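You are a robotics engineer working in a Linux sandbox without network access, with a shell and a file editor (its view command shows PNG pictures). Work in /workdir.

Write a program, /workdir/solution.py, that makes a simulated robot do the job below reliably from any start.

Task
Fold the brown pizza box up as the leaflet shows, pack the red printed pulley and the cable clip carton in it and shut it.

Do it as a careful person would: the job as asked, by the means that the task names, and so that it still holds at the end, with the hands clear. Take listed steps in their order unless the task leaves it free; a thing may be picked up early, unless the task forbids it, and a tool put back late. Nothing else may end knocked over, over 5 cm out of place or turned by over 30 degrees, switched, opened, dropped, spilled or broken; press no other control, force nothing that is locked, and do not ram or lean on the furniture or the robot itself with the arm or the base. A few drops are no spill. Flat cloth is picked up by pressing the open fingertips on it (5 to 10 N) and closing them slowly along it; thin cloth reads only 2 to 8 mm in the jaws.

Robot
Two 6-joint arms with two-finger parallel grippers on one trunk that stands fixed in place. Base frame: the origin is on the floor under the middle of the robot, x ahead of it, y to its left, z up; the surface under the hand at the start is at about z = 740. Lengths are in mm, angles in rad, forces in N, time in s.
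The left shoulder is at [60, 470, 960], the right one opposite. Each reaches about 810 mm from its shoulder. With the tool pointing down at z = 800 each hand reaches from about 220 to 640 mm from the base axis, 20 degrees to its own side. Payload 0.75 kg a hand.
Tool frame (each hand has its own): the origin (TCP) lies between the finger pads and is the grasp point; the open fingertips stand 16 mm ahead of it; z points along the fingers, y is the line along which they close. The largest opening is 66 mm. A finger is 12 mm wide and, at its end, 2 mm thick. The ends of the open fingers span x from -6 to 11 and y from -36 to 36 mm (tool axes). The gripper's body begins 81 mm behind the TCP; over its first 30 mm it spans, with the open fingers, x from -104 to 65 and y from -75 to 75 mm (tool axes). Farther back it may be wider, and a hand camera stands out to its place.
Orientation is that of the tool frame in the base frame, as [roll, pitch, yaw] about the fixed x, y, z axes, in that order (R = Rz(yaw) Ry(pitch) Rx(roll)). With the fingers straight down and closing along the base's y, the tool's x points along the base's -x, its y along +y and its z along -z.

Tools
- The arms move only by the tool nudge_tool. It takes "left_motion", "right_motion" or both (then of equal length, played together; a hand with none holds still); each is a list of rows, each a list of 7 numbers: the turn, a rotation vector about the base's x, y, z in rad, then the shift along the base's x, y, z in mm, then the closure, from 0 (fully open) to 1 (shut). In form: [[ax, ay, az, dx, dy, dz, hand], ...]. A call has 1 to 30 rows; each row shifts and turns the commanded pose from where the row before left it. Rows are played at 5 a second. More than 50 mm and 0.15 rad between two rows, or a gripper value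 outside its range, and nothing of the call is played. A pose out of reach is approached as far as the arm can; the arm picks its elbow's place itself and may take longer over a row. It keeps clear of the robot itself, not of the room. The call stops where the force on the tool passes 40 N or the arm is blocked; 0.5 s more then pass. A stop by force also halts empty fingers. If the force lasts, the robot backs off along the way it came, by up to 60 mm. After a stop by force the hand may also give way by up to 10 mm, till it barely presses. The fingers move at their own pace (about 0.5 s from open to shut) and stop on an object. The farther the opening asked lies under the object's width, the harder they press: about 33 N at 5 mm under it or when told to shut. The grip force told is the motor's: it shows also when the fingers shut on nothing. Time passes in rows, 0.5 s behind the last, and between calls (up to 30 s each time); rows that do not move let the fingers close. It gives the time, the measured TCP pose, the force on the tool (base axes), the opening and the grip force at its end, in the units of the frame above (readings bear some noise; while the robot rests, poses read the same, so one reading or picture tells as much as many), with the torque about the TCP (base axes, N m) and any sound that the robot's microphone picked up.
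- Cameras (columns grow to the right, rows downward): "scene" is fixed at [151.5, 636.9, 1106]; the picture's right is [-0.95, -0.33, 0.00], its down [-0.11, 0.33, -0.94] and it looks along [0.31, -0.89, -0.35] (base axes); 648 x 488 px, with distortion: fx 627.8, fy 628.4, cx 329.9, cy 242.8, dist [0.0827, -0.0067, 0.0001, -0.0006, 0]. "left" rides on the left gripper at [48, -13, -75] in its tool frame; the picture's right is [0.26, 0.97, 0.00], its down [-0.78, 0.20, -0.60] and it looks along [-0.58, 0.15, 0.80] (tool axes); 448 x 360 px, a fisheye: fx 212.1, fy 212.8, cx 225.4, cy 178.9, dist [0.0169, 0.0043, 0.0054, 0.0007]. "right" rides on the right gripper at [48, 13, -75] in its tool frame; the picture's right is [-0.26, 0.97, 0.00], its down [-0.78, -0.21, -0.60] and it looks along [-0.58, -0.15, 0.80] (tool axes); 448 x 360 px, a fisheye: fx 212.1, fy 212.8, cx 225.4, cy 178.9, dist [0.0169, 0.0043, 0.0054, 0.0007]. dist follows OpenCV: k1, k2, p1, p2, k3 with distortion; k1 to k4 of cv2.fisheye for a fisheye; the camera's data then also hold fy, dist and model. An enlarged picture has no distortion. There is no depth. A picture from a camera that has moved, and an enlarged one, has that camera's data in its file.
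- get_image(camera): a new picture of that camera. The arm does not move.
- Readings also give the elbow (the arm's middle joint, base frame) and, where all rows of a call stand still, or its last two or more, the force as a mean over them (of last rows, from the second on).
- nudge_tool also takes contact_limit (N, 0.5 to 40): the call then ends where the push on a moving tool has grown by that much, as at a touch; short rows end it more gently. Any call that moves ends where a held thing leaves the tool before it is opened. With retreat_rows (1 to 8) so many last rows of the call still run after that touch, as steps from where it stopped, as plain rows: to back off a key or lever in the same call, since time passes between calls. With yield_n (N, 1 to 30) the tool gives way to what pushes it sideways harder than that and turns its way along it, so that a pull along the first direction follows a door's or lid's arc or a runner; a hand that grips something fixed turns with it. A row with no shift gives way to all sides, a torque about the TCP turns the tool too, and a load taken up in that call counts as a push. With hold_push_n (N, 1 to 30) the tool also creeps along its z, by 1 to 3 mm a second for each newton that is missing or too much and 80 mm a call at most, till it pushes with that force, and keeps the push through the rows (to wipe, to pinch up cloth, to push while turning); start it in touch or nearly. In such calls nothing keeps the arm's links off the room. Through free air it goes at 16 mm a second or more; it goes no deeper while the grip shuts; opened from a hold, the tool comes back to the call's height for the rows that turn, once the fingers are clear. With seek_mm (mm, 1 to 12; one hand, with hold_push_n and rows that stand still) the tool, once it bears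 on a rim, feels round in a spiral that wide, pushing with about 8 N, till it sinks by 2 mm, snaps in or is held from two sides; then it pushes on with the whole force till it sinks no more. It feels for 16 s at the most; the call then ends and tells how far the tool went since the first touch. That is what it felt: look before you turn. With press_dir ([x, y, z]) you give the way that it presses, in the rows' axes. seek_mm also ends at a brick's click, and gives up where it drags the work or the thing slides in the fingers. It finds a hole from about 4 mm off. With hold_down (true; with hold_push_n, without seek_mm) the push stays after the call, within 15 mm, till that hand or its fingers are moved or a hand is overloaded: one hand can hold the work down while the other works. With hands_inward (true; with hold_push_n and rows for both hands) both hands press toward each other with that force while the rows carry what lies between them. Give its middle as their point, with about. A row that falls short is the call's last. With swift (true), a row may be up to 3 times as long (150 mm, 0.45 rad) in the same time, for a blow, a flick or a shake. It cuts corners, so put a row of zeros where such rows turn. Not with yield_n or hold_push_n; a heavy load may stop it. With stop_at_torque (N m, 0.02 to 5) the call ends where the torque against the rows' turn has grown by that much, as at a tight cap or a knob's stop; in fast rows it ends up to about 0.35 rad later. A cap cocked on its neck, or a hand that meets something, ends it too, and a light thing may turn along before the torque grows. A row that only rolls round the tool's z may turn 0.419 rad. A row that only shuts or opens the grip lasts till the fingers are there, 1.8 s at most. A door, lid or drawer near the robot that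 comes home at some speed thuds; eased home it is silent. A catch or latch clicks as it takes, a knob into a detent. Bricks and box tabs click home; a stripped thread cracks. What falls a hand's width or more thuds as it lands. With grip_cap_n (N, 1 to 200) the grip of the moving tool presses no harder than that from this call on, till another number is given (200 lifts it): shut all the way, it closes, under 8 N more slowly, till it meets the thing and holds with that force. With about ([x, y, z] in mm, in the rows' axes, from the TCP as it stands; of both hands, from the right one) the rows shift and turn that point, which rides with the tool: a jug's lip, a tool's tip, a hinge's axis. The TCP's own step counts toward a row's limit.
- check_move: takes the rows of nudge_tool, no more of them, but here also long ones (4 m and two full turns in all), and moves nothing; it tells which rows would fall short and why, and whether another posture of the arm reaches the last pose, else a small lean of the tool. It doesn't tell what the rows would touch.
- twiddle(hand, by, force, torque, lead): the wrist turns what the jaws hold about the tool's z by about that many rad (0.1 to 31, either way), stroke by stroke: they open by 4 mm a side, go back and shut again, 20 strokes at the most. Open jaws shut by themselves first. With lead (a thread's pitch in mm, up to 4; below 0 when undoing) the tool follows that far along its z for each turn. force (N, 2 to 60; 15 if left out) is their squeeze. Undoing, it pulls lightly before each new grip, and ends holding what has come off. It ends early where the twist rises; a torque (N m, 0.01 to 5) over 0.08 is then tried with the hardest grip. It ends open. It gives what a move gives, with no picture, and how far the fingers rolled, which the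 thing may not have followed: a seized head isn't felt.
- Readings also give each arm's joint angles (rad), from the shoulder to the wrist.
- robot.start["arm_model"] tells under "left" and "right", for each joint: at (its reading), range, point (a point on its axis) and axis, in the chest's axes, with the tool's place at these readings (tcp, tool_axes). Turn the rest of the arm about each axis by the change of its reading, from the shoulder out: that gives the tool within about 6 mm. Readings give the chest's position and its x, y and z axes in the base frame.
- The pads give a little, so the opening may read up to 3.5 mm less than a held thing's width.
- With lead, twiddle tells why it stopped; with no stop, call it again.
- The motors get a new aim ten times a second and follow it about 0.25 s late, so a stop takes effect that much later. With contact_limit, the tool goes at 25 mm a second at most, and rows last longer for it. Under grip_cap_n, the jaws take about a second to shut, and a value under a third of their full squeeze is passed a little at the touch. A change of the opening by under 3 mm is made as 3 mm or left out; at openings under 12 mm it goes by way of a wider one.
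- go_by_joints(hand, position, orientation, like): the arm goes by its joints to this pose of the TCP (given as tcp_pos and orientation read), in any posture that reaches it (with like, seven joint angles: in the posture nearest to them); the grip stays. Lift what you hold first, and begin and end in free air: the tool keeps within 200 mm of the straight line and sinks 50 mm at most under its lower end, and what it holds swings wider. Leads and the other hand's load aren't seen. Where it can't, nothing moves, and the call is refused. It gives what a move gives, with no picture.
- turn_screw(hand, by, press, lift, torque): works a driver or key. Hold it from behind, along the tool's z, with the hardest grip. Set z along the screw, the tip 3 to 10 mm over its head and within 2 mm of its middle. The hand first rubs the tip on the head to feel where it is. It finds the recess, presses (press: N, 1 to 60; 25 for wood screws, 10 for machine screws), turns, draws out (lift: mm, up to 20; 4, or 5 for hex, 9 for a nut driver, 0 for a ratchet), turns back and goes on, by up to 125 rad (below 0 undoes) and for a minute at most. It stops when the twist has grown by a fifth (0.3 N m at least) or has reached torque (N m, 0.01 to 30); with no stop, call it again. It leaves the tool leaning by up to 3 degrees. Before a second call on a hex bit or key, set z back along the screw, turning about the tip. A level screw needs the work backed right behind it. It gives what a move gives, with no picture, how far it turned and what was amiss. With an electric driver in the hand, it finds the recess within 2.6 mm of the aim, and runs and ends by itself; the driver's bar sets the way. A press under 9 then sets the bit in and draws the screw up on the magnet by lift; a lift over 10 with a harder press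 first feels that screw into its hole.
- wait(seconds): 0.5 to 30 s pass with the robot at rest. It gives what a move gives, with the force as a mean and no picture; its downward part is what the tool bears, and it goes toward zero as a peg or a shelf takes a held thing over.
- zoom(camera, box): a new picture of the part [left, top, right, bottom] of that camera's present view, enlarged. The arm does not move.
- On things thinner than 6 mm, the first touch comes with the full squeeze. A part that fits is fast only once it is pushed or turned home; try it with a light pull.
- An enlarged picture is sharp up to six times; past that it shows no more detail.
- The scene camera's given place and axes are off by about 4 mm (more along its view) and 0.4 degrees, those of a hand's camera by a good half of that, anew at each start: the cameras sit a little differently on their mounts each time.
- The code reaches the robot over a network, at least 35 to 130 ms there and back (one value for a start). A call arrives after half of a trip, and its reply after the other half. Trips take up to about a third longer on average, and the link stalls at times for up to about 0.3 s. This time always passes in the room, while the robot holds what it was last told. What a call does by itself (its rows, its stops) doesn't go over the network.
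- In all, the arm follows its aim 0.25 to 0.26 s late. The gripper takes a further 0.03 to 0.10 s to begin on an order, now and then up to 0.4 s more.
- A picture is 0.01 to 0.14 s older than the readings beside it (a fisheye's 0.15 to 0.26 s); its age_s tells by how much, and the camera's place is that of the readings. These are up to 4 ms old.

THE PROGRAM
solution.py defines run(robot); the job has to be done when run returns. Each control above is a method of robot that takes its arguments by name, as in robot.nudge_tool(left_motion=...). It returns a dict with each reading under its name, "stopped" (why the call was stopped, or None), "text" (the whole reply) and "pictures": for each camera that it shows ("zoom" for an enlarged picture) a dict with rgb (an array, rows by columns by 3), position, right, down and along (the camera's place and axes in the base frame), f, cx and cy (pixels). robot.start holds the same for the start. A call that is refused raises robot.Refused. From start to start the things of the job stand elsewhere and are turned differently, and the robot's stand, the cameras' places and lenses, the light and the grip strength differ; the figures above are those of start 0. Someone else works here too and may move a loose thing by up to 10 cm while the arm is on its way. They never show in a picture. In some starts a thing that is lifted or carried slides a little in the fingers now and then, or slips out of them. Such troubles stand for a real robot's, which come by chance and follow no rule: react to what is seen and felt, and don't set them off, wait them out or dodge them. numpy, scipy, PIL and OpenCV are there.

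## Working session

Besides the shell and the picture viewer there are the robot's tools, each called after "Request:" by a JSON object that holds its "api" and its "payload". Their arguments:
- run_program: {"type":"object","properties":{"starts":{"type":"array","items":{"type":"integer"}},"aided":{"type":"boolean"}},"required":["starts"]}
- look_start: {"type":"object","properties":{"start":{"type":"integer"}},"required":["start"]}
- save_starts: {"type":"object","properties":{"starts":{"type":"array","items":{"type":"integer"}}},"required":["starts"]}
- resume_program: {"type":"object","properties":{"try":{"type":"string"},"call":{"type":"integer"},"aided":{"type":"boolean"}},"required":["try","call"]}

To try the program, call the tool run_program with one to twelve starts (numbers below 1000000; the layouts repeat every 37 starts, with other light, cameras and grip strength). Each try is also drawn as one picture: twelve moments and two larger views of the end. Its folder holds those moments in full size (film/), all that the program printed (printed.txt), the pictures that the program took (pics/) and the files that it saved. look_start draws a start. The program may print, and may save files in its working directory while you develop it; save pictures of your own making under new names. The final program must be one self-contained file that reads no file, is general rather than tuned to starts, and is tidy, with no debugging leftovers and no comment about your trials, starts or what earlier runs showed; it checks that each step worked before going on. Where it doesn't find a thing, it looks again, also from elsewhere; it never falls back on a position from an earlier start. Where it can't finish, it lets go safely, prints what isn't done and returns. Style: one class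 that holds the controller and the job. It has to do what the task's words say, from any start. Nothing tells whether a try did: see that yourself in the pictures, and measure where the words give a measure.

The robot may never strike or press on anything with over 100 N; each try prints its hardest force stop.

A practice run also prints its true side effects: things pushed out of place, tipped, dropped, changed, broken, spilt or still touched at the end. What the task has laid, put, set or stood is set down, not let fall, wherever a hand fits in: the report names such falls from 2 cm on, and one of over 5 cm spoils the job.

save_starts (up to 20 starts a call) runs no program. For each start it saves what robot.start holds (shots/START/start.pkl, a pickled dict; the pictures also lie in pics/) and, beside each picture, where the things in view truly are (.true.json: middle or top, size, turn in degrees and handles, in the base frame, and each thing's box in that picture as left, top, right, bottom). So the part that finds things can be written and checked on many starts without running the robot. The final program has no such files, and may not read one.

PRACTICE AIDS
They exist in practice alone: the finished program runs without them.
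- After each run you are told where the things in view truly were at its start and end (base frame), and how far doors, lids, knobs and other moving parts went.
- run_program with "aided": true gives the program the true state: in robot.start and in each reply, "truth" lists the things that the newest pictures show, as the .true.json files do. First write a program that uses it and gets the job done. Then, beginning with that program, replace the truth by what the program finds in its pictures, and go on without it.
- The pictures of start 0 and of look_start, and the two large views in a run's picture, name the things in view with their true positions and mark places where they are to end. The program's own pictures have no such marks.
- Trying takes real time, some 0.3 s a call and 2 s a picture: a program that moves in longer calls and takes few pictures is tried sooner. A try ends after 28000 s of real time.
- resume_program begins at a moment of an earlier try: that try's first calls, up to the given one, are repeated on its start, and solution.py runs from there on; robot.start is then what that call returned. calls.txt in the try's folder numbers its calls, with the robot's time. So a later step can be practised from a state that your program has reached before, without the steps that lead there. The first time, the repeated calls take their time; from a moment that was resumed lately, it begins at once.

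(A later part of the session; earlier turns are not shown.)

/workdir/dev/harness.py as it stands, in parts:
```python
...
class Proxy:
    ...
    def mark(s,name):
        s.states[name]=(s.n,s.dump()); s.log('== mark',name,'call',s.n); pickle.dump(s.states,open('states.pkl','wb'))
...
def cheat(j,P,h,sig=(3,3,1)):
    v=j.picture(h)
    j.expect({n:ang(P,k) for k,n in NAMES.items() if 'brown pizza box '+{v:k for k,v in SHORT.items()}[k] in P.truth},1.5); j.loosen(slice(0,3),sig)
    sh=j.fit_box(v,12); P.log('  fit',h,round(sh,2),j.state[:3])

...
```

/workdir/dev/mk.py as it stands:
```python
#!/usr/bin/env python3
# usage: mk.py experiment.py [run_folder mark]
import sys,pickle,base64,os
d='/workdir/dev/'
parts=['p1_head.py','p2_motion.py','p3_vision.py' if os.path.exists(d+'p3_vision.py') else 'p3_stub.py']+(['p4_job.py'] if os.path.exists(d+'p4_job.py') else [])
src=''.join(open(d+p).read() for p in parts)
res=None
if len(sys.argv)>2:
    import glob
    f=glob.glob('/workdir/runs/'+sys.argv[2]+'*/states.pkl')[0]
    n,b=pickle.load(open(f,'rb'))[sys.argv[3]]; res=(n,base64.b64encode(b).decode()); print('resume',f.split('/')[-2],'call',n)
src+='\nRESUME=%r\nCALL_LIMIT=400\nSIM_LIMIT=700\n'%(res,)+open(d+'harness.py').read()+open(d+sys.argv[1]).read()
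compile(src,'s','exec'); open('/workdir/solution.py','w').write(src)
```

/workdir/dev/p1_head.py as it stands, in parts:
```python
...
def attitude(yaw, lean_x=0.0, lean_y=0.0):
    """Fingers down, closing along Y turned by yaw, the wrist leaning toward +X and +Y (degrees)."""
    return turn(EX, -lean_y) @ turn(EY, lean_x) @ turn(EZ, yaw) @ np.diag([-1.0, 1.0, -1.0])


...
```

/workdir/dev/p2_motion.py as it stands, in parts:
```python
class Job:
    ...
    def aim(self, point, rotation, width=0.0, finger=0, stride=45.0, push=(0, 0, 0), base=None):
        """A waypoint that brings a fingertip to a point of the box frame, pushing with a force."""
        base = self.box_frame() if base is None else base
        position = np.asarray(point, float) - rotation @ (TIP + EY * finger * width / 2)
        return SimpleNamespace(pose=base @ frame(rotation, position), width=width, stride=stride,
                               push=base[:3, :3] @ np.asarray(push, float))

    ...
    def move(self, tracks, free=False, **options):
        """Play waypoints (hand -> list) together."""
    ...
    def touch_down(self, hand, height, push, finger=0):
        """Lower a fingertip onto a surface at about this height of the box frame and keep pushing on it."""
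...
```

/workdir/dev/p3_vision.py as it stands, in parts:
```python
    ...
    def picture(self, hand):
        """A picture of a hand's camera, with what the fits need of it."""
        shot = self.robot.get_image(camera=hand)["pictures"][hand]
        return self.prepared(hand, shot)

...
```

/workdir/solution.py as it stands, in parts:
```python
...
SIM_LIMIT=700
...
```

Request:
{"api": "resume_program", "payload": {"try": "029_start10", "call": 95, "aided": true}}

```text
start 10: the program ran to its end; ended at 170 s after 32 calls; force stops 0; side effects: order box is still touched; picture: runs/030_start10/film.png
truly, at the start (base frame, mm): brown pizza box middle [323.0, -103.0, 741.0], turned 148.0 degrees; red printed pulley middle [548.0, 37.0, 748.0], turned 163.0 degrees; brown pizza box inside top [322.0, -105.0, 743.0], turned 148.0 degrees; cable clip carton middle [538.0, -215.0, 748.0], turned -80.0 degrees; brown pizza box right front ear middle [292.0, 48.0, 741.0], turned to -0.0 degrees (shut 90.0, open 0.0); brown pizza box inner wall middle [411.0, 38.0, 741.0], turned to -0.0 degrees (shut 90.0, open 0.0); brown pizza box wall top middle [396.0, 15.0, 741.0], turned to -0.0 degrees (shut 90.0, open 0.0); brown pizza box front wall middle [381.0, -9.0, 741.0], turned to -0.0 degrees (shut 90.0, open 0.0); brown pizza box left back ear middle [354.0, -253.0, 741.0], turned to 0.0 degrees (shut 90.0, open 0.0); brown pizza box left side middle [413.0, -159.0, 741.0], turned to -0.0 degrees (shut 90.0, open 0.0); brown pizza box back wall middle [264.0, -198.0, 741.0], turned to -0.0 degrees (shut 90.0, open 0.0); brown pizza box right side middle [233.0, -47.0, 741.0], turned to 0.0 degrees (shut 90.0, open 0.0); brown pizza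 box left front ear middle [472.0, -64.0, 741.0], turned to -0.0 degrees (shut 90.0, open 0.0); brown pizza box left lid wing middle [288.0, -341.0, 741.0], turned to 0.0 degrees (shut 90.0, open 0.0); brown pizza box lid middle [208.0, -288.0, 741.0], turned to -0.0 degrees (shut 90.0, open 0.0); red scrap tray middle [455.0, 295.0, 754.0], turned -90.0 degrees
truly, at the end (base frame, mm): brown pizza box middle [391.0, 0.0, 741.0], turned 170.0 degrees; red printed pulley middle [548.0, 37.0, 748.0], turned 163.0 degrees; brown pizza box inside top [391.0, -2.0, 743.0], turned 170.0 degrees; cable clip carton middle [538.0, -215.0, 748.0], turned -80.0 degrees; brown pizza box right side middle [299.0, 16.0, 763.0], turned to 60.4 degrees (shut 90.0, open 0.0); brown pizza box left side middle [483.0, -16.0, 763.0], turned to 61.7 degrees (shut 90.0, open 0.0); brown pizza box back wall middle [372.0, -110.0, 741.0], turned to 0.1 degrees (shut 90.0, open 0.0); brown pizza box right back ear middle [306.0, -76.0, 776.0], turned to 76.1 degrees (shut 90.0, open 0.0); brown pizza box left back ear middle [444.0, -102.0, 775.0], turned to 73.1 degrees (shut 90.0, open 0.0); brown pizza box front wall middle [410.0, 109.0, 742.0], turned to 0.6 degrees (shut 90.0, open 0.0); brown pizza box right front ear middle [339.0, 102.0, 777.0], turned to 72.9 degrees (shut 90.0, open 0.0); brown pizza box left front ear middle [475.0, 78.0, 776.0], turned to 72.6 degrees (shut 90.0, open 0.0); brown pizza box wall top middle [415.0, 137.0, 742.0], turned to 1.8 degrees (shut 90.0, open 0.0); brown pizza box inner wall middle [420.0, 161.0, 754.0], turned to 25.7 degrees (shut 90.0, open 0.0); brown pizza box lid middle [353.0, -214.0, 742.0], turned to -0.1 degrees (shut 90.0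, open 0.0); red scrap tray middle [455.0, 295.0, 754.0], turned -90.0 degrees
truly, parts that move: brown pizza box right front ear turns from 90 (shut) to 0 (open) degrees: -0 at the start, -9.7 to 146.8 on the way, 72.9 at the end; brown pizza box inner wall turns from 90 (shut) to 0 (open) degrees: -0 at the start, -0 to 55.1 on the way, 25.7 at the end; brown pizza box wall top turns from 90 (shut) to 0 (open) degrees: -0 at the start, -0 to 16.2 on the way, 1.8 at the end; brown pizza box front wall turns from 90 (shut) to 0 (open) degrees: -0 at the start, -0.1 to 2.8 on the way, 0.6 at the end; brown pizza box left back ear turns from 90 (shut) to 0 (open) degrees: 0 at the start, -1.6 to 147.1 on the way, 73.1 at the end; brown pizza box left side turns from 90 (shut) to 0 (open) degrees: -0 at the start, -0 to 135.5 on the way, 61.7 at the end; brown pizza box back wall turns from 90 (shut) to 0 (open) degrees: -0 at the start, -0.1 to 0.1 on the way, 0.1 at the end; brown pizza box right side turns from 90 (shut) to 0 (open) degrees: 0 at the start, 0 to 140.6 on the way, 60.4 at the end
```

```bash
cd /workdir; W=200 ./lg 030 | sed 's/ nS=.*fBE=[-0-9.]*//'
```

```text
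06:56:16
/workdir/runs/030_start10
#96 131s L tip[-4.1 27.8 13.9] lag[-3.9 -2.1 -2.1] F[0.4 -0.4 2] w0 R tip[1.6 -188.2 19.9] lag[1.4 1.7 3.8] F[1.2 1.1 2.6] w0 box[389 57 741] -9
#97 132s L tip[-1.9 28 5] lag[-1.8 -1.9 1.2] F[-2.6 1.6 14.6] w0 box[389 56 741] -9
#98 134s L tip[-2 28 5.1] lag[0.1 0 0.1] F[-7.2 3.9 9.6] w0 box[389 56 741] -9
#99 135s R tip[-0.3 -191 5.8] lag[-0.3 -1.1 1.9] F[-1 -0.7 8.5] w0 box[389 56 741] -9
#100 136s R tip[-0.4 -191 5.6] lag[-0.1 0.1 -0.2] F[-3.3 -3 8.3] w0 box[389 56 741] -9
#101 139s L tip[-0.5 -43.7 40] lag[-0.5 -1.1 -5.1] F[0.7 0.5 -3.4] w0 R tip[4.9 -263 50.1] lag[0.9 -1.4 4.3] F[-0.2 0.1 -4] w0 box[389 -2 741] -10
#102 142s L tip[2.2 151.6 129.4] lag[1.9 1.5 -0.5] F[5.3 -2.2 -1.4] w66 R tip[0.9 -39.8 113.3] lag[0.8 0.2 3.3] F[-2 -3 1.2] w66 box[389 -2 741] -10
#103 pic right box[389 -2 741] -10
 fit right 0.96 [397.3 -4 -9.1]
#104 pic left box[389 -2 741] -10
 fit left 0.9 [396.6 -5.2 -9]
#105 144s R tip[-0.8 6.6 10.9] lag[-0.8 -3.3 -3] F[-3 -3.7 2.8] w0 box[389 -2 741] -10
#106 145s R tip[2.1 10.9 7.7] lag[1.9 0.9 2.5] F[-3.5 -7.4 10.1] w0 box[391 0 741] -10
#107 146s R tip[2.3 11.1 7.6] lag[0.2 0.3 -0.1] F[-5.3 -9 21.3] w0 box[391 0 741] -10
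#108 147s R tip[2.6 10.7 7.5] lag[0.5 -0.2 -0.2] F[-0.8 -2.5 33.6] w0 box[391 0 741] -10
#109 149s R tip[2.4 10.8 7.5] lag[0.4 -0 -0.1] F[-1.1 -2.2 27.9] w0 box[391 0 741] -10
== mark held call 109
#110 150s L tip[-1.2 180.7 23.6] lag[-1.2 2.2 2.1] F[-0.1 -0 2] w40 box[391 0 741] -10
#111 pic left box[391 0 741] -10
 fit left 0.77 [397 -1.6 -9.1]
#112 151s L tip[-3.3 177.7 13.2] lag[-3.3 2.2 -2.4] F[-2.9 0.8 1.7] w40 box[391 0 741] -10
#113 152s L tip[-1.1 176.8 9] lag[-1 1.4 1.4] F[-10.3 6.2 16.7] w40 box[391 0 741] -10
#114 154s L tip[-0.9 176.7 8.9] lag[0.2 -0.1 -0.1] F[-11.4 5.8 13.9] w40 box[391 0 741] -10
#115 155s L tip[0.5 169.9 9] lag[0.5 -0.5 -0] F[-10.8 17.5 17] w42 box[391 0 741] -10
#116 156s L tip[0.3 169.5 14.5] lag[0.4 -0.6 -3.4] F[-0.2 14.2 -3.5] w42 box[391 0 741] -10 FW=2.8 WT=0.5
#117 157s L tip[0.3 168 24.2] lag[0.3 -0.6 -2.5] F[-1.8 14.6 -1.6] w42 box[391 0 741] -10 FW=2.2 WT=6.6 IW=6.4
#118 159s L tip[0.2 159.2 41] lag[0.2 -6.1 4.1] F[-4.7 14 2.8] w42 box[391 0 741] -10 WT=16.2 IW=23.9
#119 160s L tip[-1 139.4 56.1] lag[-1.1 -21.3 9.6] F[3.7 3.7 1.4] w40 box[391 0 741] -10 WT=16.0 IW=55.1
#120 162s L tip[-18.1 113.7 61.4] lag[-17.7 -41.4 6] F[-0 0.3 -2.4] w40 box[391 0 741] -10 FW=0.6 WT=1.8 IW=25.7
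#121 163s L tip[-18 109.4 66.3] lag[-17.6 -38.8 3.1] F[-0.7 -0.4 -4.8] w40 box[391 0 741] -10 FW=0.6 WT=1.8 IW=25.7
#122 164s L tip[-18 102.8 74.6] lag[-17.6 -39.1 3.5] F[1 -0.3 -2.3] w40 box[391 0 741] -10 FW=0.6 WT=1.8 IW=25.7
#123 166s L tip[-18.4 96.9 81.8] lag[-18 -38.1 3.2] F[0.3 0.4 -3.4] w40 box[391 0 741] -10 FW=0.6 WT=1.8 IW=25.7
#124 167s L tip[-19.5 88.1 88.3] lag[-19.1 -39.3 3.2] F[0.5 -0.3 -2.9] w40 box[391 0 741] -10 FW=0.6 WT=1.8 IW=25.7
#125 168s L tip[4.7 167.3 76.2] lag[4.6 -0.2 1.2] F[5.8 -2.1 -2.1] w40 box[391 0 741] -10 FW=0.6 WT=1.8 IW=25.7
#126 169s L tip[5.1 147.6 149.8] lag[5 -2.5 -0.1] F[0.2 0 -2.9] w66 box[391 0 741] -10 FW=0.6 WT=1.8 IW=25.7
#127 pic left box[391 0 741] -10 FW=0.6 WT=1.8 IW=25.7
 fit left 0.9 [397.2 -1.9 -9.4]
== mark front call 127
```

```bash
cd /workdir/dev; cat > e12.py <<'E'
CALL_LIMIT=150; SIM_LIMIT=260
def experiment(j,P):
    R=attitude(0,0,33)
    hand='left'; finger=np.sign(R[1,1])
    def at(y,z,n=0,d=0,stride=45,w=44,R=R): return j.aim((0,y,z),R,w,finger,stride,(0,-n,-d))
    j.move({hand:[at(197,60),at(197,14)]},free=True)
    cheat(j,P,'left')
    j.move({hand:[at(194,8)]},free=True)
    g=j.touch_down(hand,0,6,finger)
    j.move({hand:[at(189,g,n,6) for n in (2,5,8)]})
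    for z in (12,22,32,38):
        j.move({hand:[at(189-z*z/190,g+z,8,0,3)]})
    j.move({hand:[at(189-z*z/190,g+z,n,0,3) for z,n in ((20,6),(12,4),(8,2),(6,0))]+[at(197,g+6)]})
    j.picture('left')
    g=j.touch_down(hand,0,4,finger)
    j.move({hand:[at(189,g,n,2) for n in (2,5,8)]})
    j.move({hand:[at(184,g+1,9,0,2)]})
    P.mark('under')
    for a in (8,16,24,32,40,48,56):
        r=96-5*min(a/35,1)**2
        j.move({hand:[at(86.6+r*np.cos(np.radians(a+3)),g+r*np.sin(np.radians(a)),6,-1,3)]})
    P.mark('front')
E
./mk.py e12.py 030_start10 held
```

```text
resume 030_start10 call 109
```

Request:
{"api": "resume_program", "payload": {"try": "030_start10", "call": 14, "aided": true}}

```text
start 10: the program ran to its end; ended at 22 s after 1 calls; force stops 1, the hardest at 62 N; side effects: order box front is still touched; order box right front ear is still touched; picture: runs/031_start10/film.png
truly, at the start (base frame, mm): brown pizza box middle [323.0, -103.0, 741.0], turned 148.0 degrees; red printed pulley middle [548.0, 37.0, 748.0], turned 163.0 degrees; brown pizza box inside top [322.0, -105.0, 743.0], turned 148.0 degrees; cable clip carton middle [538.0, -215.0, 748.0], turned -80.0 degrees; brown pizza box right front ear middle [292.0, 48.0, 741.0], turned to -0.0 degrees (shut 90.0, open 0.0); brown pizza box inner wall middle [411.0, 38.0, 741.0], turned to -0.0 degrees (shut 90.0, open 0.0); brown pizza box wall top middle [396.0, 15.0, 741.0], turned to -0.0 degrees (shut 90.0, open 0.0); brown pizza box front wall middle [381.0, -9.0, 741.0], turned to -0.0 degrees (shut 90.0, open 0.0); brown pizza box left back ear middle [354.0, -253.0, 741.0], turned to 0.0 degrees (shut 90.0, open 0.0); brown pizza box left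 side middle [413.0, -159.0, 741.0], turned to -0.0 degrees (shut 90.0, open 0.0); brown pizza box back wall middle [264.0, -198.0, 741.0], turned to -0.0 degrees (shut 90.0, open 0.0); brown pizza box right side middle [233.0, -47.0, 741.0], turned to 0.0 degrees (shut 90.0, open 0.0); brown pizza box left front ear middle [472.0, -64.0, 741.0], turned to -0.0 degrees (shut 90.0, open 0.0); brown pizza box left lid wing middle [288.0, -341.0, 741.0], turned to 0.0 degrees (shut 90.0, open 0.0); brown pizza box lid middle [208.0, -288.0, 741.0], turned to -0.0 degrees (shut 90.0, open 0.0); red scrap tray middle [455.0, 295.0, 754.0], turned -90.0 degrees
truly, at the end (base frame, mm): brown pizza box middle [402.0, 42.0, 742.0], turned 167.0 degrees; red printed pulley middle [560.0, 33.0, 748.0], turned 163.0 degrees; brown pizza box inside top [402.0, 41.0, 743.0], turned 167.0 degrees; cable clip carton middle [538.0, -215.0, 748.0], turned -80.0 degrees; brown pizza box right front ear middle [323.0, 175.0, 742.0], turned to 0.0 degrees (shut 90.0, open 0.0); brown pizza box back wall middle [378.0, -66.0, 742.0], turned to -0.0 degrees (shut 90.0, open 0.0); brown pizza box front wall middle [427.0, 151.0, 741.0], turned to -0.0 degrees (shut 90.0, open 0.0); brown pizza box right back ear middle [274.0, -42.0, 742.0], turned to 0.5 degrees (shut 90.0, open 0.0); brown pizza box wall top middle [433.0, 178.0, 742.0], turned to 0.7 degrees (shut 90.0, open 0.0); brown pizza box lid middle [354.0, -170.0, 741.0], turned to 0.0 degrees (shut 90.0, open 0.0); brown pizza box inner wall middle [439.0, 205.0, 742.0], turned to -0.0 degrees (shut 90.0, open 0.0); brown pizza box right side middle [299.0, 66.0, 742.0], turned to 0.0 degrees (shut 90.0, open 0.0); brown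 pizza box right lid wing middle [260.0, -152.0, 742.0], turned to 0.2 degrees (shut 90.0, open 0.0); brown pizza box left back ear middle [481.0, -89.0, 742.0], turned to 0.2 degrees (shut 90.0, open 0.0); brown pizza box left lid wing middle [447.0, -194.0, 742.0], turned to 0.3 degrees (shut 90.0, open 0.0); red scrap tray middle [455.0, 295.0, 754.0], turned -90.0 degrees
truly, parts that move: brown pizza box right front ear turns from 90 (shut) to 0 (open) degrees: -0 at the start, -0 to 0.1 on the way, 0 at the end; brown pizza box inner wall turns from 90 (shut) to 0 (open) degrees: -0 at the start, -0 to -0 on the way, -0 at the end; brown pizza box wall top turns from 90 (shut) to 0 (open) degrees: -0 at the start, -0 to 0.7 on the way, 0.7 at the end; brown pizza box front wall turns from 90 (shut) to 0 (open) degrees: -0 at the start, -0 to -0 on the way, -0 at the end; brown pizza box left back ear turns from 90 (shut) to 0 (open) degrees: 0 at the start, 0 to 0.2 on the way, 0.2 at the end; brown pizza box left side turns from 90 (shut) to 0 (open) degrees: -0 at the start, -0 to 0.1 on the way, 0.1 at the end; brown pizza box back wall turns from 90 (shut) to 0 (open) degrees: -0 at the start, -0.1 to -0 on the way, -0 at the end; brown pizza box right side turns from 90 (shut) to 0 (open) degrees: 0 at the start, 0 to 0.4 on the way, 0 at the end
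EXC Trouble('stopped in row 3 (left hand): the force on the tool passed its limit at 62 N (the readings are from after the stop); the commanded pose is now the measured one')
```

```bash
cd /workdir; ls; ls dev; cat dev/e12.py
```

```text
dev
lg
lgs
lk
m1.png
m2.png
m3.png
pics
runs
shots
solution.py
start0
an1.py
an2.py
an3.py
base0.py
col.py
e1.py
e10.py
e11.py
e12.py
e2.py
e3.py
e4.py
e5.py
e6.py
e7.py
e8.py
e9.py
harness.py
kin0.py
ld.py
mk.py
p1_head.py
p2_motion.py
p3_vision.py
p4_job.py
t1.py
t2.py
t3.py
t4.py
vis0.py
CALL_LIMIT=150; SIM_LIMIT=260
def experiment(j,P):
    R=attitude(0,0,33)
    hand='left'; finger=np.sign(R[1,1])
    def at(y,z,n=0,d=0,stride=45,w=44,R=R): return j.aim((0,y,z),R,w,finger,stride,(0,-n,-d))
    j.move({hand:[at(197,60),at(197,14)]},free=True)
    cheat(j,P,'left')
    j.move({hand:[at(194,8)]},free=True)
    g=j.touch_down(hand,0,6,finger)
    j.move({hand:[at(189,g,n,6) for n in (2,5,8)]})
    for z in (12,22,32,38):
        j.move({hand:[at(189-z*z/190,g+z,8,0,3)]})
    j.move({hand:[at(189-z*z/190,g+z,n,0,3) for z,n in ((20,6),(12,4),(8,2),(6,0))]+[at(197,g+6)]})
    j.picture('left')
    g=j.touch_down(hand,0,4,finger)
    j.move({hand:[at(189,g,n,2) for n in (2,5,8)]})
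    j.move({hand:[at(184,g+1,9,0,2)]})
    P.mark('under')
    for a in (8,16,24,32,40,48,56):
        r=96-5*min(a/35,1)**2
        j.move({hand:[at(86.6+r*np.cos(np.radians(a+3)),g+r*np.sin(np.radians(a)),6,-1,3)]})
    P.mark('front')
```

```bash
cd /workdir/dev; cat p1_head.py p2_motion.py
```

```text
"""Fold the pizza box as its leaflet shows, pack the pulley and the carton, and shut it.

Lengths are in mm, forces in N. The box frame has its origin under the middle of the box's floor,
X toward the far side wall and Y toward the front wall.
"""
from types import SimpleNamespace

import cv2
import numpy as np
from scipy.spatial.transform import Rotation

HANDS = ("left", "right")
OTHER = {"left": "right", "right": "left"}
TABLE = 740.0
CARD = 2.6
EX, EY, EZ = np.eye(3)

# The arms: joints in use, their dead band from friction (rad) and their stiffness (N mm / rad).
JOINTS = [0, 1, 3, 4, 5, 6]
DEAD_BAND = np.array([3.0, 11.5, 7.0, 3.0, 4.0, 2.0]) * 1e-3
STIFFNESS = np.array([65.0, 240.0, 380.0, 50.0, 120.0, 40.0]) * 1e3
SPAN = 66.0
TIP = np.array([4.0, 0.0, 16.0])
HOLD, SHOVE = 25.0, 20.5


def mirrored(half):
    return half + [(-x, y) for x, y in reversed(half)]


# The blank lying flat: panel -> parent, a point of its crease, the axis that folds it up, its outline.
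PANELS = {
    "floor": (None, (0, 0), EZ, mirrored([(81.5, -86.6), (81.5, 86.6)])),
    "front": ("floor", (0, 86.6), EX, mirrored([(81.5, 86.6), (81.5, 135.6)])),
    "rim": ("front", (0, 135.6), EX, mirrored([(78.7, 135.6), (78.7, 142.5)])),
    "inner": ("rim", (0, 142.5), EX, mirrored([(78.7, 142.5), (75.5, 189.1), (61.5, 189.1), (60, 192),
                                               (28.5, 192), (27, 189.1)])),
    "back": ("floor", (0, -86.6), -EX, mirrored([(81.5, -135.7), (81.5, -86.6)])),
    "lid": ("back", (0, -135.7), -EX, mirrored([(77.4, -298.7), (77.4, -135.7)])),
    "flap": ("lid", (0, -298.7), -EX, mirrored([(60.5, -339), (72, -298.7)])),
}
SIDES = {"near": -1, "far": 1}
for _side, _sign in SIDES.items():
    for _part, _parent, _crease, _axis, _outline in (
        ("wall", "floor", (81.5, 0), -_sign * EY, [(81.5, -83.3), (130.5, -83.3), (130.5, 83.3), (81.5, 83.3)]),
        ("front ear", _side + " wall", (0, 83.3), EX,
         [(84.5, 83.3), (128.5, 83.3), (128.5, 122.3), (118, 142.6), (84.5, 142.6)]),
        ("back ear", _side + " wall", (0, -83.3), -EX,
         [(84.5, -140.3), (118.5, -140.3), (128.5, -120.5), (128.5, -83.3), (84.5, -83.3)]),
        ("wing", "lid", (77.4, 0), -_sign * EY,
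         [(77.4, -290.9), (118, -276.4), (118, -187.4), (110, -171), (100, -156), (89, -146.5), (77.4, -141.8)]),
    ):
        PANELS[f"{_side} {_part}"] = (_parent, (_sign * _crease[0], _crease[1]), _axis,
                                      [(_sign * x, y) for x, y in _outline][::_sign])

# The estimate: the box's x, y and yaw, each crease's angle, and for each hand the offsets of its joints
# and of its camera on the mount. The last six numbers take up the play of the arm in a single picture.
CREASE = {name: 2 + index for index, name in enumerate(PANELS) if index}
OFFSETS = {"left": slice(17, 23), "right": slice(29, 35)}
MOUNT = {"left": slice(23, 29), "right": slice(35, 41)}
PLAY = slice(41, 47)


class Trouble(Exception):
    """A step that can't be finished."""


def unit(v):
    v = np.asarray(v, float)
    return v / np.linalg.norm(v)


def spin(vector):
    return cv2.Rodrigues(np.asarray(vector, float))[0]


def turn(axis, degrees):
    return spin(np.asarray(axis, float) * np.radians(degrees))


def rotvec(matrix):
    return Rotation.from_matrix(matrix).as_rotvec()


def frame(rotation=np.eye(3), position=(0, 0, 0)):
    pose = np.eye(4)
    pose[:3, :3], pose[:3, 3] = rotation, position
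    return pose


def carry(pose, points):
    return np.asarray(points, float) @ pose[:3, :3].T + pose[:3, 3]


def nudged(pose, twist):
    return frame(spin(twist[3:]) @ pose[:3, :3], pose[:3, 3] + twist[:3])


def raised(waypoint, height):
    return SimpleNamespace(**{**vars(waypoint), "pose": nudged(waypoint.pose, np.r_[height * EZ, 0, 0, 0])})


def twist_between(a, b):
    return np.r_[b[:3, 3] - a[:3, 3], rotvec(b[:3, :3] @ a[:3, :3].T)]


def attitude(yaw, lean_x=0.0, lean_y=0.0):
    """Fingers down, closing along Y turned by yaw, the wrist leaning toward +X and +Y (degrees)."""
    return turn(EX, -lean_y) @ turn(EY, lean_x) @ turn(EZ, yaw) @ np.diag([-1.0, 1.0, -1.0])


def project(lens, points):
    """Pixels of points given in the axes of a fisheye camera."""
    radius = np.hypot(points[..., 0], points[..., 1]) + 1e-9
    angle = np.arctan2(radius, points[..., 2])
    bent = angle * np.polyval([*lens["dist"][3::-1], 1], angle ** 2) / radius
    return points[..., :2] * bent[..., None] * (lens["f"], lens["fy"]) + (lens["cx"], lens["cy"])


def sample(image, pixels):
    pixels = np.clip(pixels, -9, 2000).astype(np.float32)
    return cv2.remap(image, pixels[..., 0], pixels[..., 1], cv2.INTER_LINEAR)


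def strongest_step(image, usable, pixels, normals, reach, least, most=np.inf):
    """Along each normal, how far off the image drops most steeply, and whether that is a clear edge."""
    offsets = np.arange(-reach - 2, reach + 2.01, 0.5)
    line = pixels[:, None] + normals[:, None] * offsets[:, None]
    values, valid = sample(image, line), sample(usable, line) > 0.99
    drop = (values[:, :-6] - values[:, 6:]) * (valid[:, :-6] & valid[:, 3:-3] & valid[:, 6:])
    drop[drop > most] = 0
    nearness = 1 - 0.3 * (offsets[4:-4] / reach) ** 2
    best, row = (drop[:, 1:-1] * nearness).argmax(1) + 1, np.arange(len(pixels))
    before, peak, after = drop[row, best - 1], drop[row, best], drop[row, best + 1]
    fine = np.clip(0.25 * (before - after) / np.minimum(before - 2 * peak + after, -1e-6), -0.5, 0.5)
    return offsets[best + 3] + fine, (peak > least) & (before > 0) & (after > 0)


def along_outline(outline, step):
    """Points along a counter-clockwise outline, with their tangents and outward normals."""
    outline, found = np.array(outline, float), []
    for a, b in zip(outline, np.roll(outline, -1, 0)):
        length = np.linalg.norm(b - a)
        if length > 8:
            count, (tx, ty) = max(1, int(length / step)), (b - a) / length
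            for share in (np.arange(count) + 0.5) / count:
                found.append([[*(a + (b - a) * share), CARD / 2], [tx, ty, 0], [ty, -tx, 0]])
    return np.array(found).reshape(-1, 3, 3)


EDGES = {name: along_outline(panel[3], 6) for name, panel in PANELS.items()}


class Job:
    def __init__(self, robot):
        self.robot = robot
        self.reading = robot.start
        self.arms = {hand: self.make_arm(hand) for hand in HANDS}
        self.start_estimate()
        for hand, arm in self.arms.items():
            arm.goal = self.pose(hand)

    # ------------------------------------------------------------------ the arms

    def make_arm(self, hand):
        model, chest = self.reading["arm_model"][hand], np.array(self.reading["chest position"])
        axes = np.array(model["axis"])[JOINTS]
        home = np.array(model["at"])[JOINTS]
        tool = Rotation.from_matrix(np.array(model["tool_axes"]).T).as_matrix()
        return SimpleNamespace(
            home=home, limits=np.array(model["range"])[JOINTS], points=np.array(model["point"])[JOINTS] + chest,
            axes=axes / np.linalg.norm(axes, axis=1)[:, None], tool=frame(tool, np.array(model["tcp"]) + chest),
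            joints=home, command=self.read_pose(hand), goal=None, heading=np.zeros(6), bias=np.zeros(6),
            push=np.zeros(3), width=SPAN)

    def read_pose(self, hand):
        rotation = Rotation.from_euler("xyz", self.reading[hand + "_orientation"]).as_matrix()
        return frame(rotation, self.reading[hand + "_tcp_pos"])

    def read_joints(self, hand):
        return np.array(self.reading[hand + "_joint angles"])[JOINTS]

    def force(self, hand):
        return np.array(self.reading[hand + "_force"])

    def forward(self, hand, joints):
        """The tool's pose and Jacobian at these joint angles."""
        arm, pose, axes, points = self.arms[hand], np.eye(4), [], []
        for axis, point, angle in zip(arm.axes, arm.points, joints - arm.home):
            axes.append(pose[:3, :3] @ axis)
            points.append(carry(pose, point))
            rotation = spin(axis * angle)
            pose = pose @ frame(rotation, point - rotation @ point)
        pose, axes = pose @ arm.tool, np.array(axes)
        return pose, np.vstack([np.cross(axes, pose[:3, 3] - points).T, axes.T])

    def inverse(self, hand, pose, joints):
        """Joint angles for a pose, sought from the given ones; their Jacobian; what is missing in mm."""
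        scale = np.array([1, 1, 1, 200, 200, 200.0])
        for _ in range(30):
            now, jacobian = self.forward(hand, joints)
            error = twist_between(now, pose) * scale
            if np.abs(error).max() < 0.02:
                break
            weighted = jacobian * scale[:, None]
            step = np.linalg.solve(weighted.T @ weighted + 9 * np.eye(6), weighted.T @ error)
            joints = joints + step * min(1, 0.3 / np.abs(step).max())
        return joints, jacobian, np.abs(error).max()

    def pose(self, hand):
        """Where the tool truly is, by its reading and the offsets found for its joints."""
        jacobian = self.forward(hand, self.read_joints(hand))[1]
        return nudged(self.read_pose(hand), jacobian @ self.joint_offsets(hand))

    def tip(self, hand, finger=0):
        """A fingertip (finger -1 or 1), or the point between both, in the box frame."""
        point = TIP + EY * finger * self.reading[hand + "_gripper_width"] / 2
        return carry(np.linalg.inv(self.box_frame()) @ self.pose(hand), point)

    def aim(self, point, rotation, width=0.0, finger=0, stride=45.0, push=(0, 0, 0), base=None):
        """A waypoint that brings a fingertip to a point of the box frame, pushing with a force."""
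        base = self.box_frame() if base is None else base
        position = np.asarray(point, float) - rotation @ (TIP + EY * finger * width / 2)
        return SimpleNamespace(pose=base @ frame(rotation, position), width=width, stride=stride,
                               push=base[:3, :3] @ np.asarray(push, float))

    def shifted(self, hand, shift=(0, 0, 0), width=None, stride=45.0, push=(0, 0, 0)):
        """A waypoint at the hand's present goal, shifted along the box frame's axes."""
        arm, axes = self.arms[hand], self.box_frame()[:3, :3]
        return SimpleNamespace(pose=nudged(arm.goal, np.r_[axes @ shift, 0, 0, 0]), stride=stride,
                               width=arm.width if width is None else width, push=axes @ np.asarray(push, float))

    def command_for(self, hand, jacobian):
        """The command that brings the tool to its goal: it leads each joint by its friction, its sag and the push."""
        arm = self.arms[hand]
        lead = arm.bias + DEAD_BAND * arm.heading - self.joint_offsets(hand) + jacobian[:3].T @ arm.push / STIFFNESS
        return self.forward(hand, arm.joints + lead)[0] @ np.linalg.inv(self.forward(hand, arm.joints)[0]) @ arm.goal

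    def rows_for(self, hand, waypoints):
        """The rows that take a hand through the waypoints."""
        arm, rows = self.arms[hand], []
        for point in waypoints:
            start, start_push, way = arm.goal, arm.push, twist_between(arm.goal, point.pose)
            count = int(max(1, np.ceil(np.linalg.norm(way[:3]) / point.stride - 0.01),
                            np.ceil(np.linalg.norm(way[3:]) / 0.13)))
            for share in np.arange(1, count + 1) / count:
                pose = nudged(start, way * share)
                joints, jacobian, missing = self.inverse(hand, pose, arm.joints)
                if missing > 3 or (joints < arm.limits[:, 0]).any() or (joints > arm.limits[:, 1]).any():
                    raise Trouble(f"the {hand} hand can't reach {pose[:3, 3].round()}")
                arm.heading = np.clip(arm.heading + (joints - arm.joints) / 0.0015, -1, 1)
                arm.joints, arm.goal, arm.push = joints, pose, start_push + (point.push - start_push) * share
                command = self.command_for(hand, jacobian)
                step = twist_between(arm.command, command)
                parts = int(max(1, np.ceil(np.linalg.norm(step[:3]) / 49.5), np.ceil(np.linalg.norm(step[3:]) / 0.148)))
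                rows += [[*(step[3:] / parts), *(step[:3] / parts), 1 - point.width / SPAN]] * parts
                arm.command = command
            arm.width = point.width
        return [[float(value) for value in row] for row in rows]

    def move(self, tracks, free=False, **options):
        """Play waypoints (hand -> list) together."""
        saved = {hand: dict(vars(self.arms[hand])) for hand in tracks}
        try:
            rows = {hand: self.rows_for(hand, waypoints) for hand, waypoints in tracks.items()}
        except Trouble:
            for hand in tracks:
                vars(self.arms[hand]).update(saved[hand])
            raise
        count = max(map(len, rows.values()))
        for hand, listed in rows.items():
            listed += [[0.0] * 6 + listed[-1][6:]] * (count - len(listed))
        for first in range(0, count, 30):
            motion = {hand + "_motion": listed[first:first + 30] for hand, listed in rows.items()}
            self.reading = self.robot.nudge_tool(**motion, **options)
            if self.reading["stopped"] or "short by" in self.reading["text"]:
                for hand in HANDS if self.reading["stopped"] else tracks:
                    self.start_afresh(hand)
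                raise Trouble(self.reading["stopped"] or "a hand fell short of its way")
        for hand in tracks if free else ():
            self.learn_sag(hand)

    def start_afresh(self, hand):
        """After a stop the robot's command is the measured pose."""
        arm = self.arms[hand]
        arm.command, arm.goal, arm.joints = self.read_pose(hand), self.pose(hand), self.read_joints(hand)
        arm.heading, arm.push = np.zeros(6), np.zeros(3)

    def take_stock(self, hand):
        """Count the way on from where the tool is, whatever the robot's command has become."""
        arm = self.arms[hand]
        arm.goal, arm.joints = self.pose(hand), self.read_joints(hand)
        arm.command = self.command_for(hand, self.forward(hand, arm.joints)[1])

    def learn_sag(self, hand):
        arm = self.arms[hand]
        jacobian = self.forward(hand, arm.joints)[1] * np.array([1, 1, 1, 200, 200, 200.0])[:, None]
        error = twist_between(self.pose(hand), arm.goal) * [1, 1, 1, 200, 200, 200]
        arm.bias = arm.bias + 0.7 * np.linalg.solve(jacobian.T @ jacobian + 900 * np.eye(6), jacobian.T @ error)

    def lag(self, hand):
        """How far the tool is from its goal, along the box frame's axes."""
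        return self.box_frame()[:3, :3].T @ (self.pose(hand)[:3, 3] - self.arms[hand].goal[:3, 3])

    def touch_down(self, hand, height, push, finger=0):
        """Lower a fingertip onto a surface at about this height of the box frame and keep pushing on it."""
        arm, before, feel = self.arms[hand], self.force(hand)[2], (0, 0, -4)
        slope = np.abs(arm.goal[2, 0]) * 5
        gap = self.tip(hand, finger)[2] - self.lag(hand)[2] - height - slope
        self.move({hand: [self.shifted(hand, (0, 0, -gap), stride=12), self.shifted(hand, (0, 0, -gap), push=feel)]})
        for _ in range(6):
            if self.force(hand)[2] - before > 5:
                arm.goal, arm.joints, arm.heading = self.pose(hand), self.read_joints(hand), np.zeros(6)
                self.move({hand: [self.shifted(hand, push=-push * EZ)] * 4})
                return self.tip(hand, finger)[2]
            self.move({hand: [self.shifted(hand, (0, 0, -2), push=feel)]})
        raise Trouble(f"the {hand} hand finds nothing to bear on")
```

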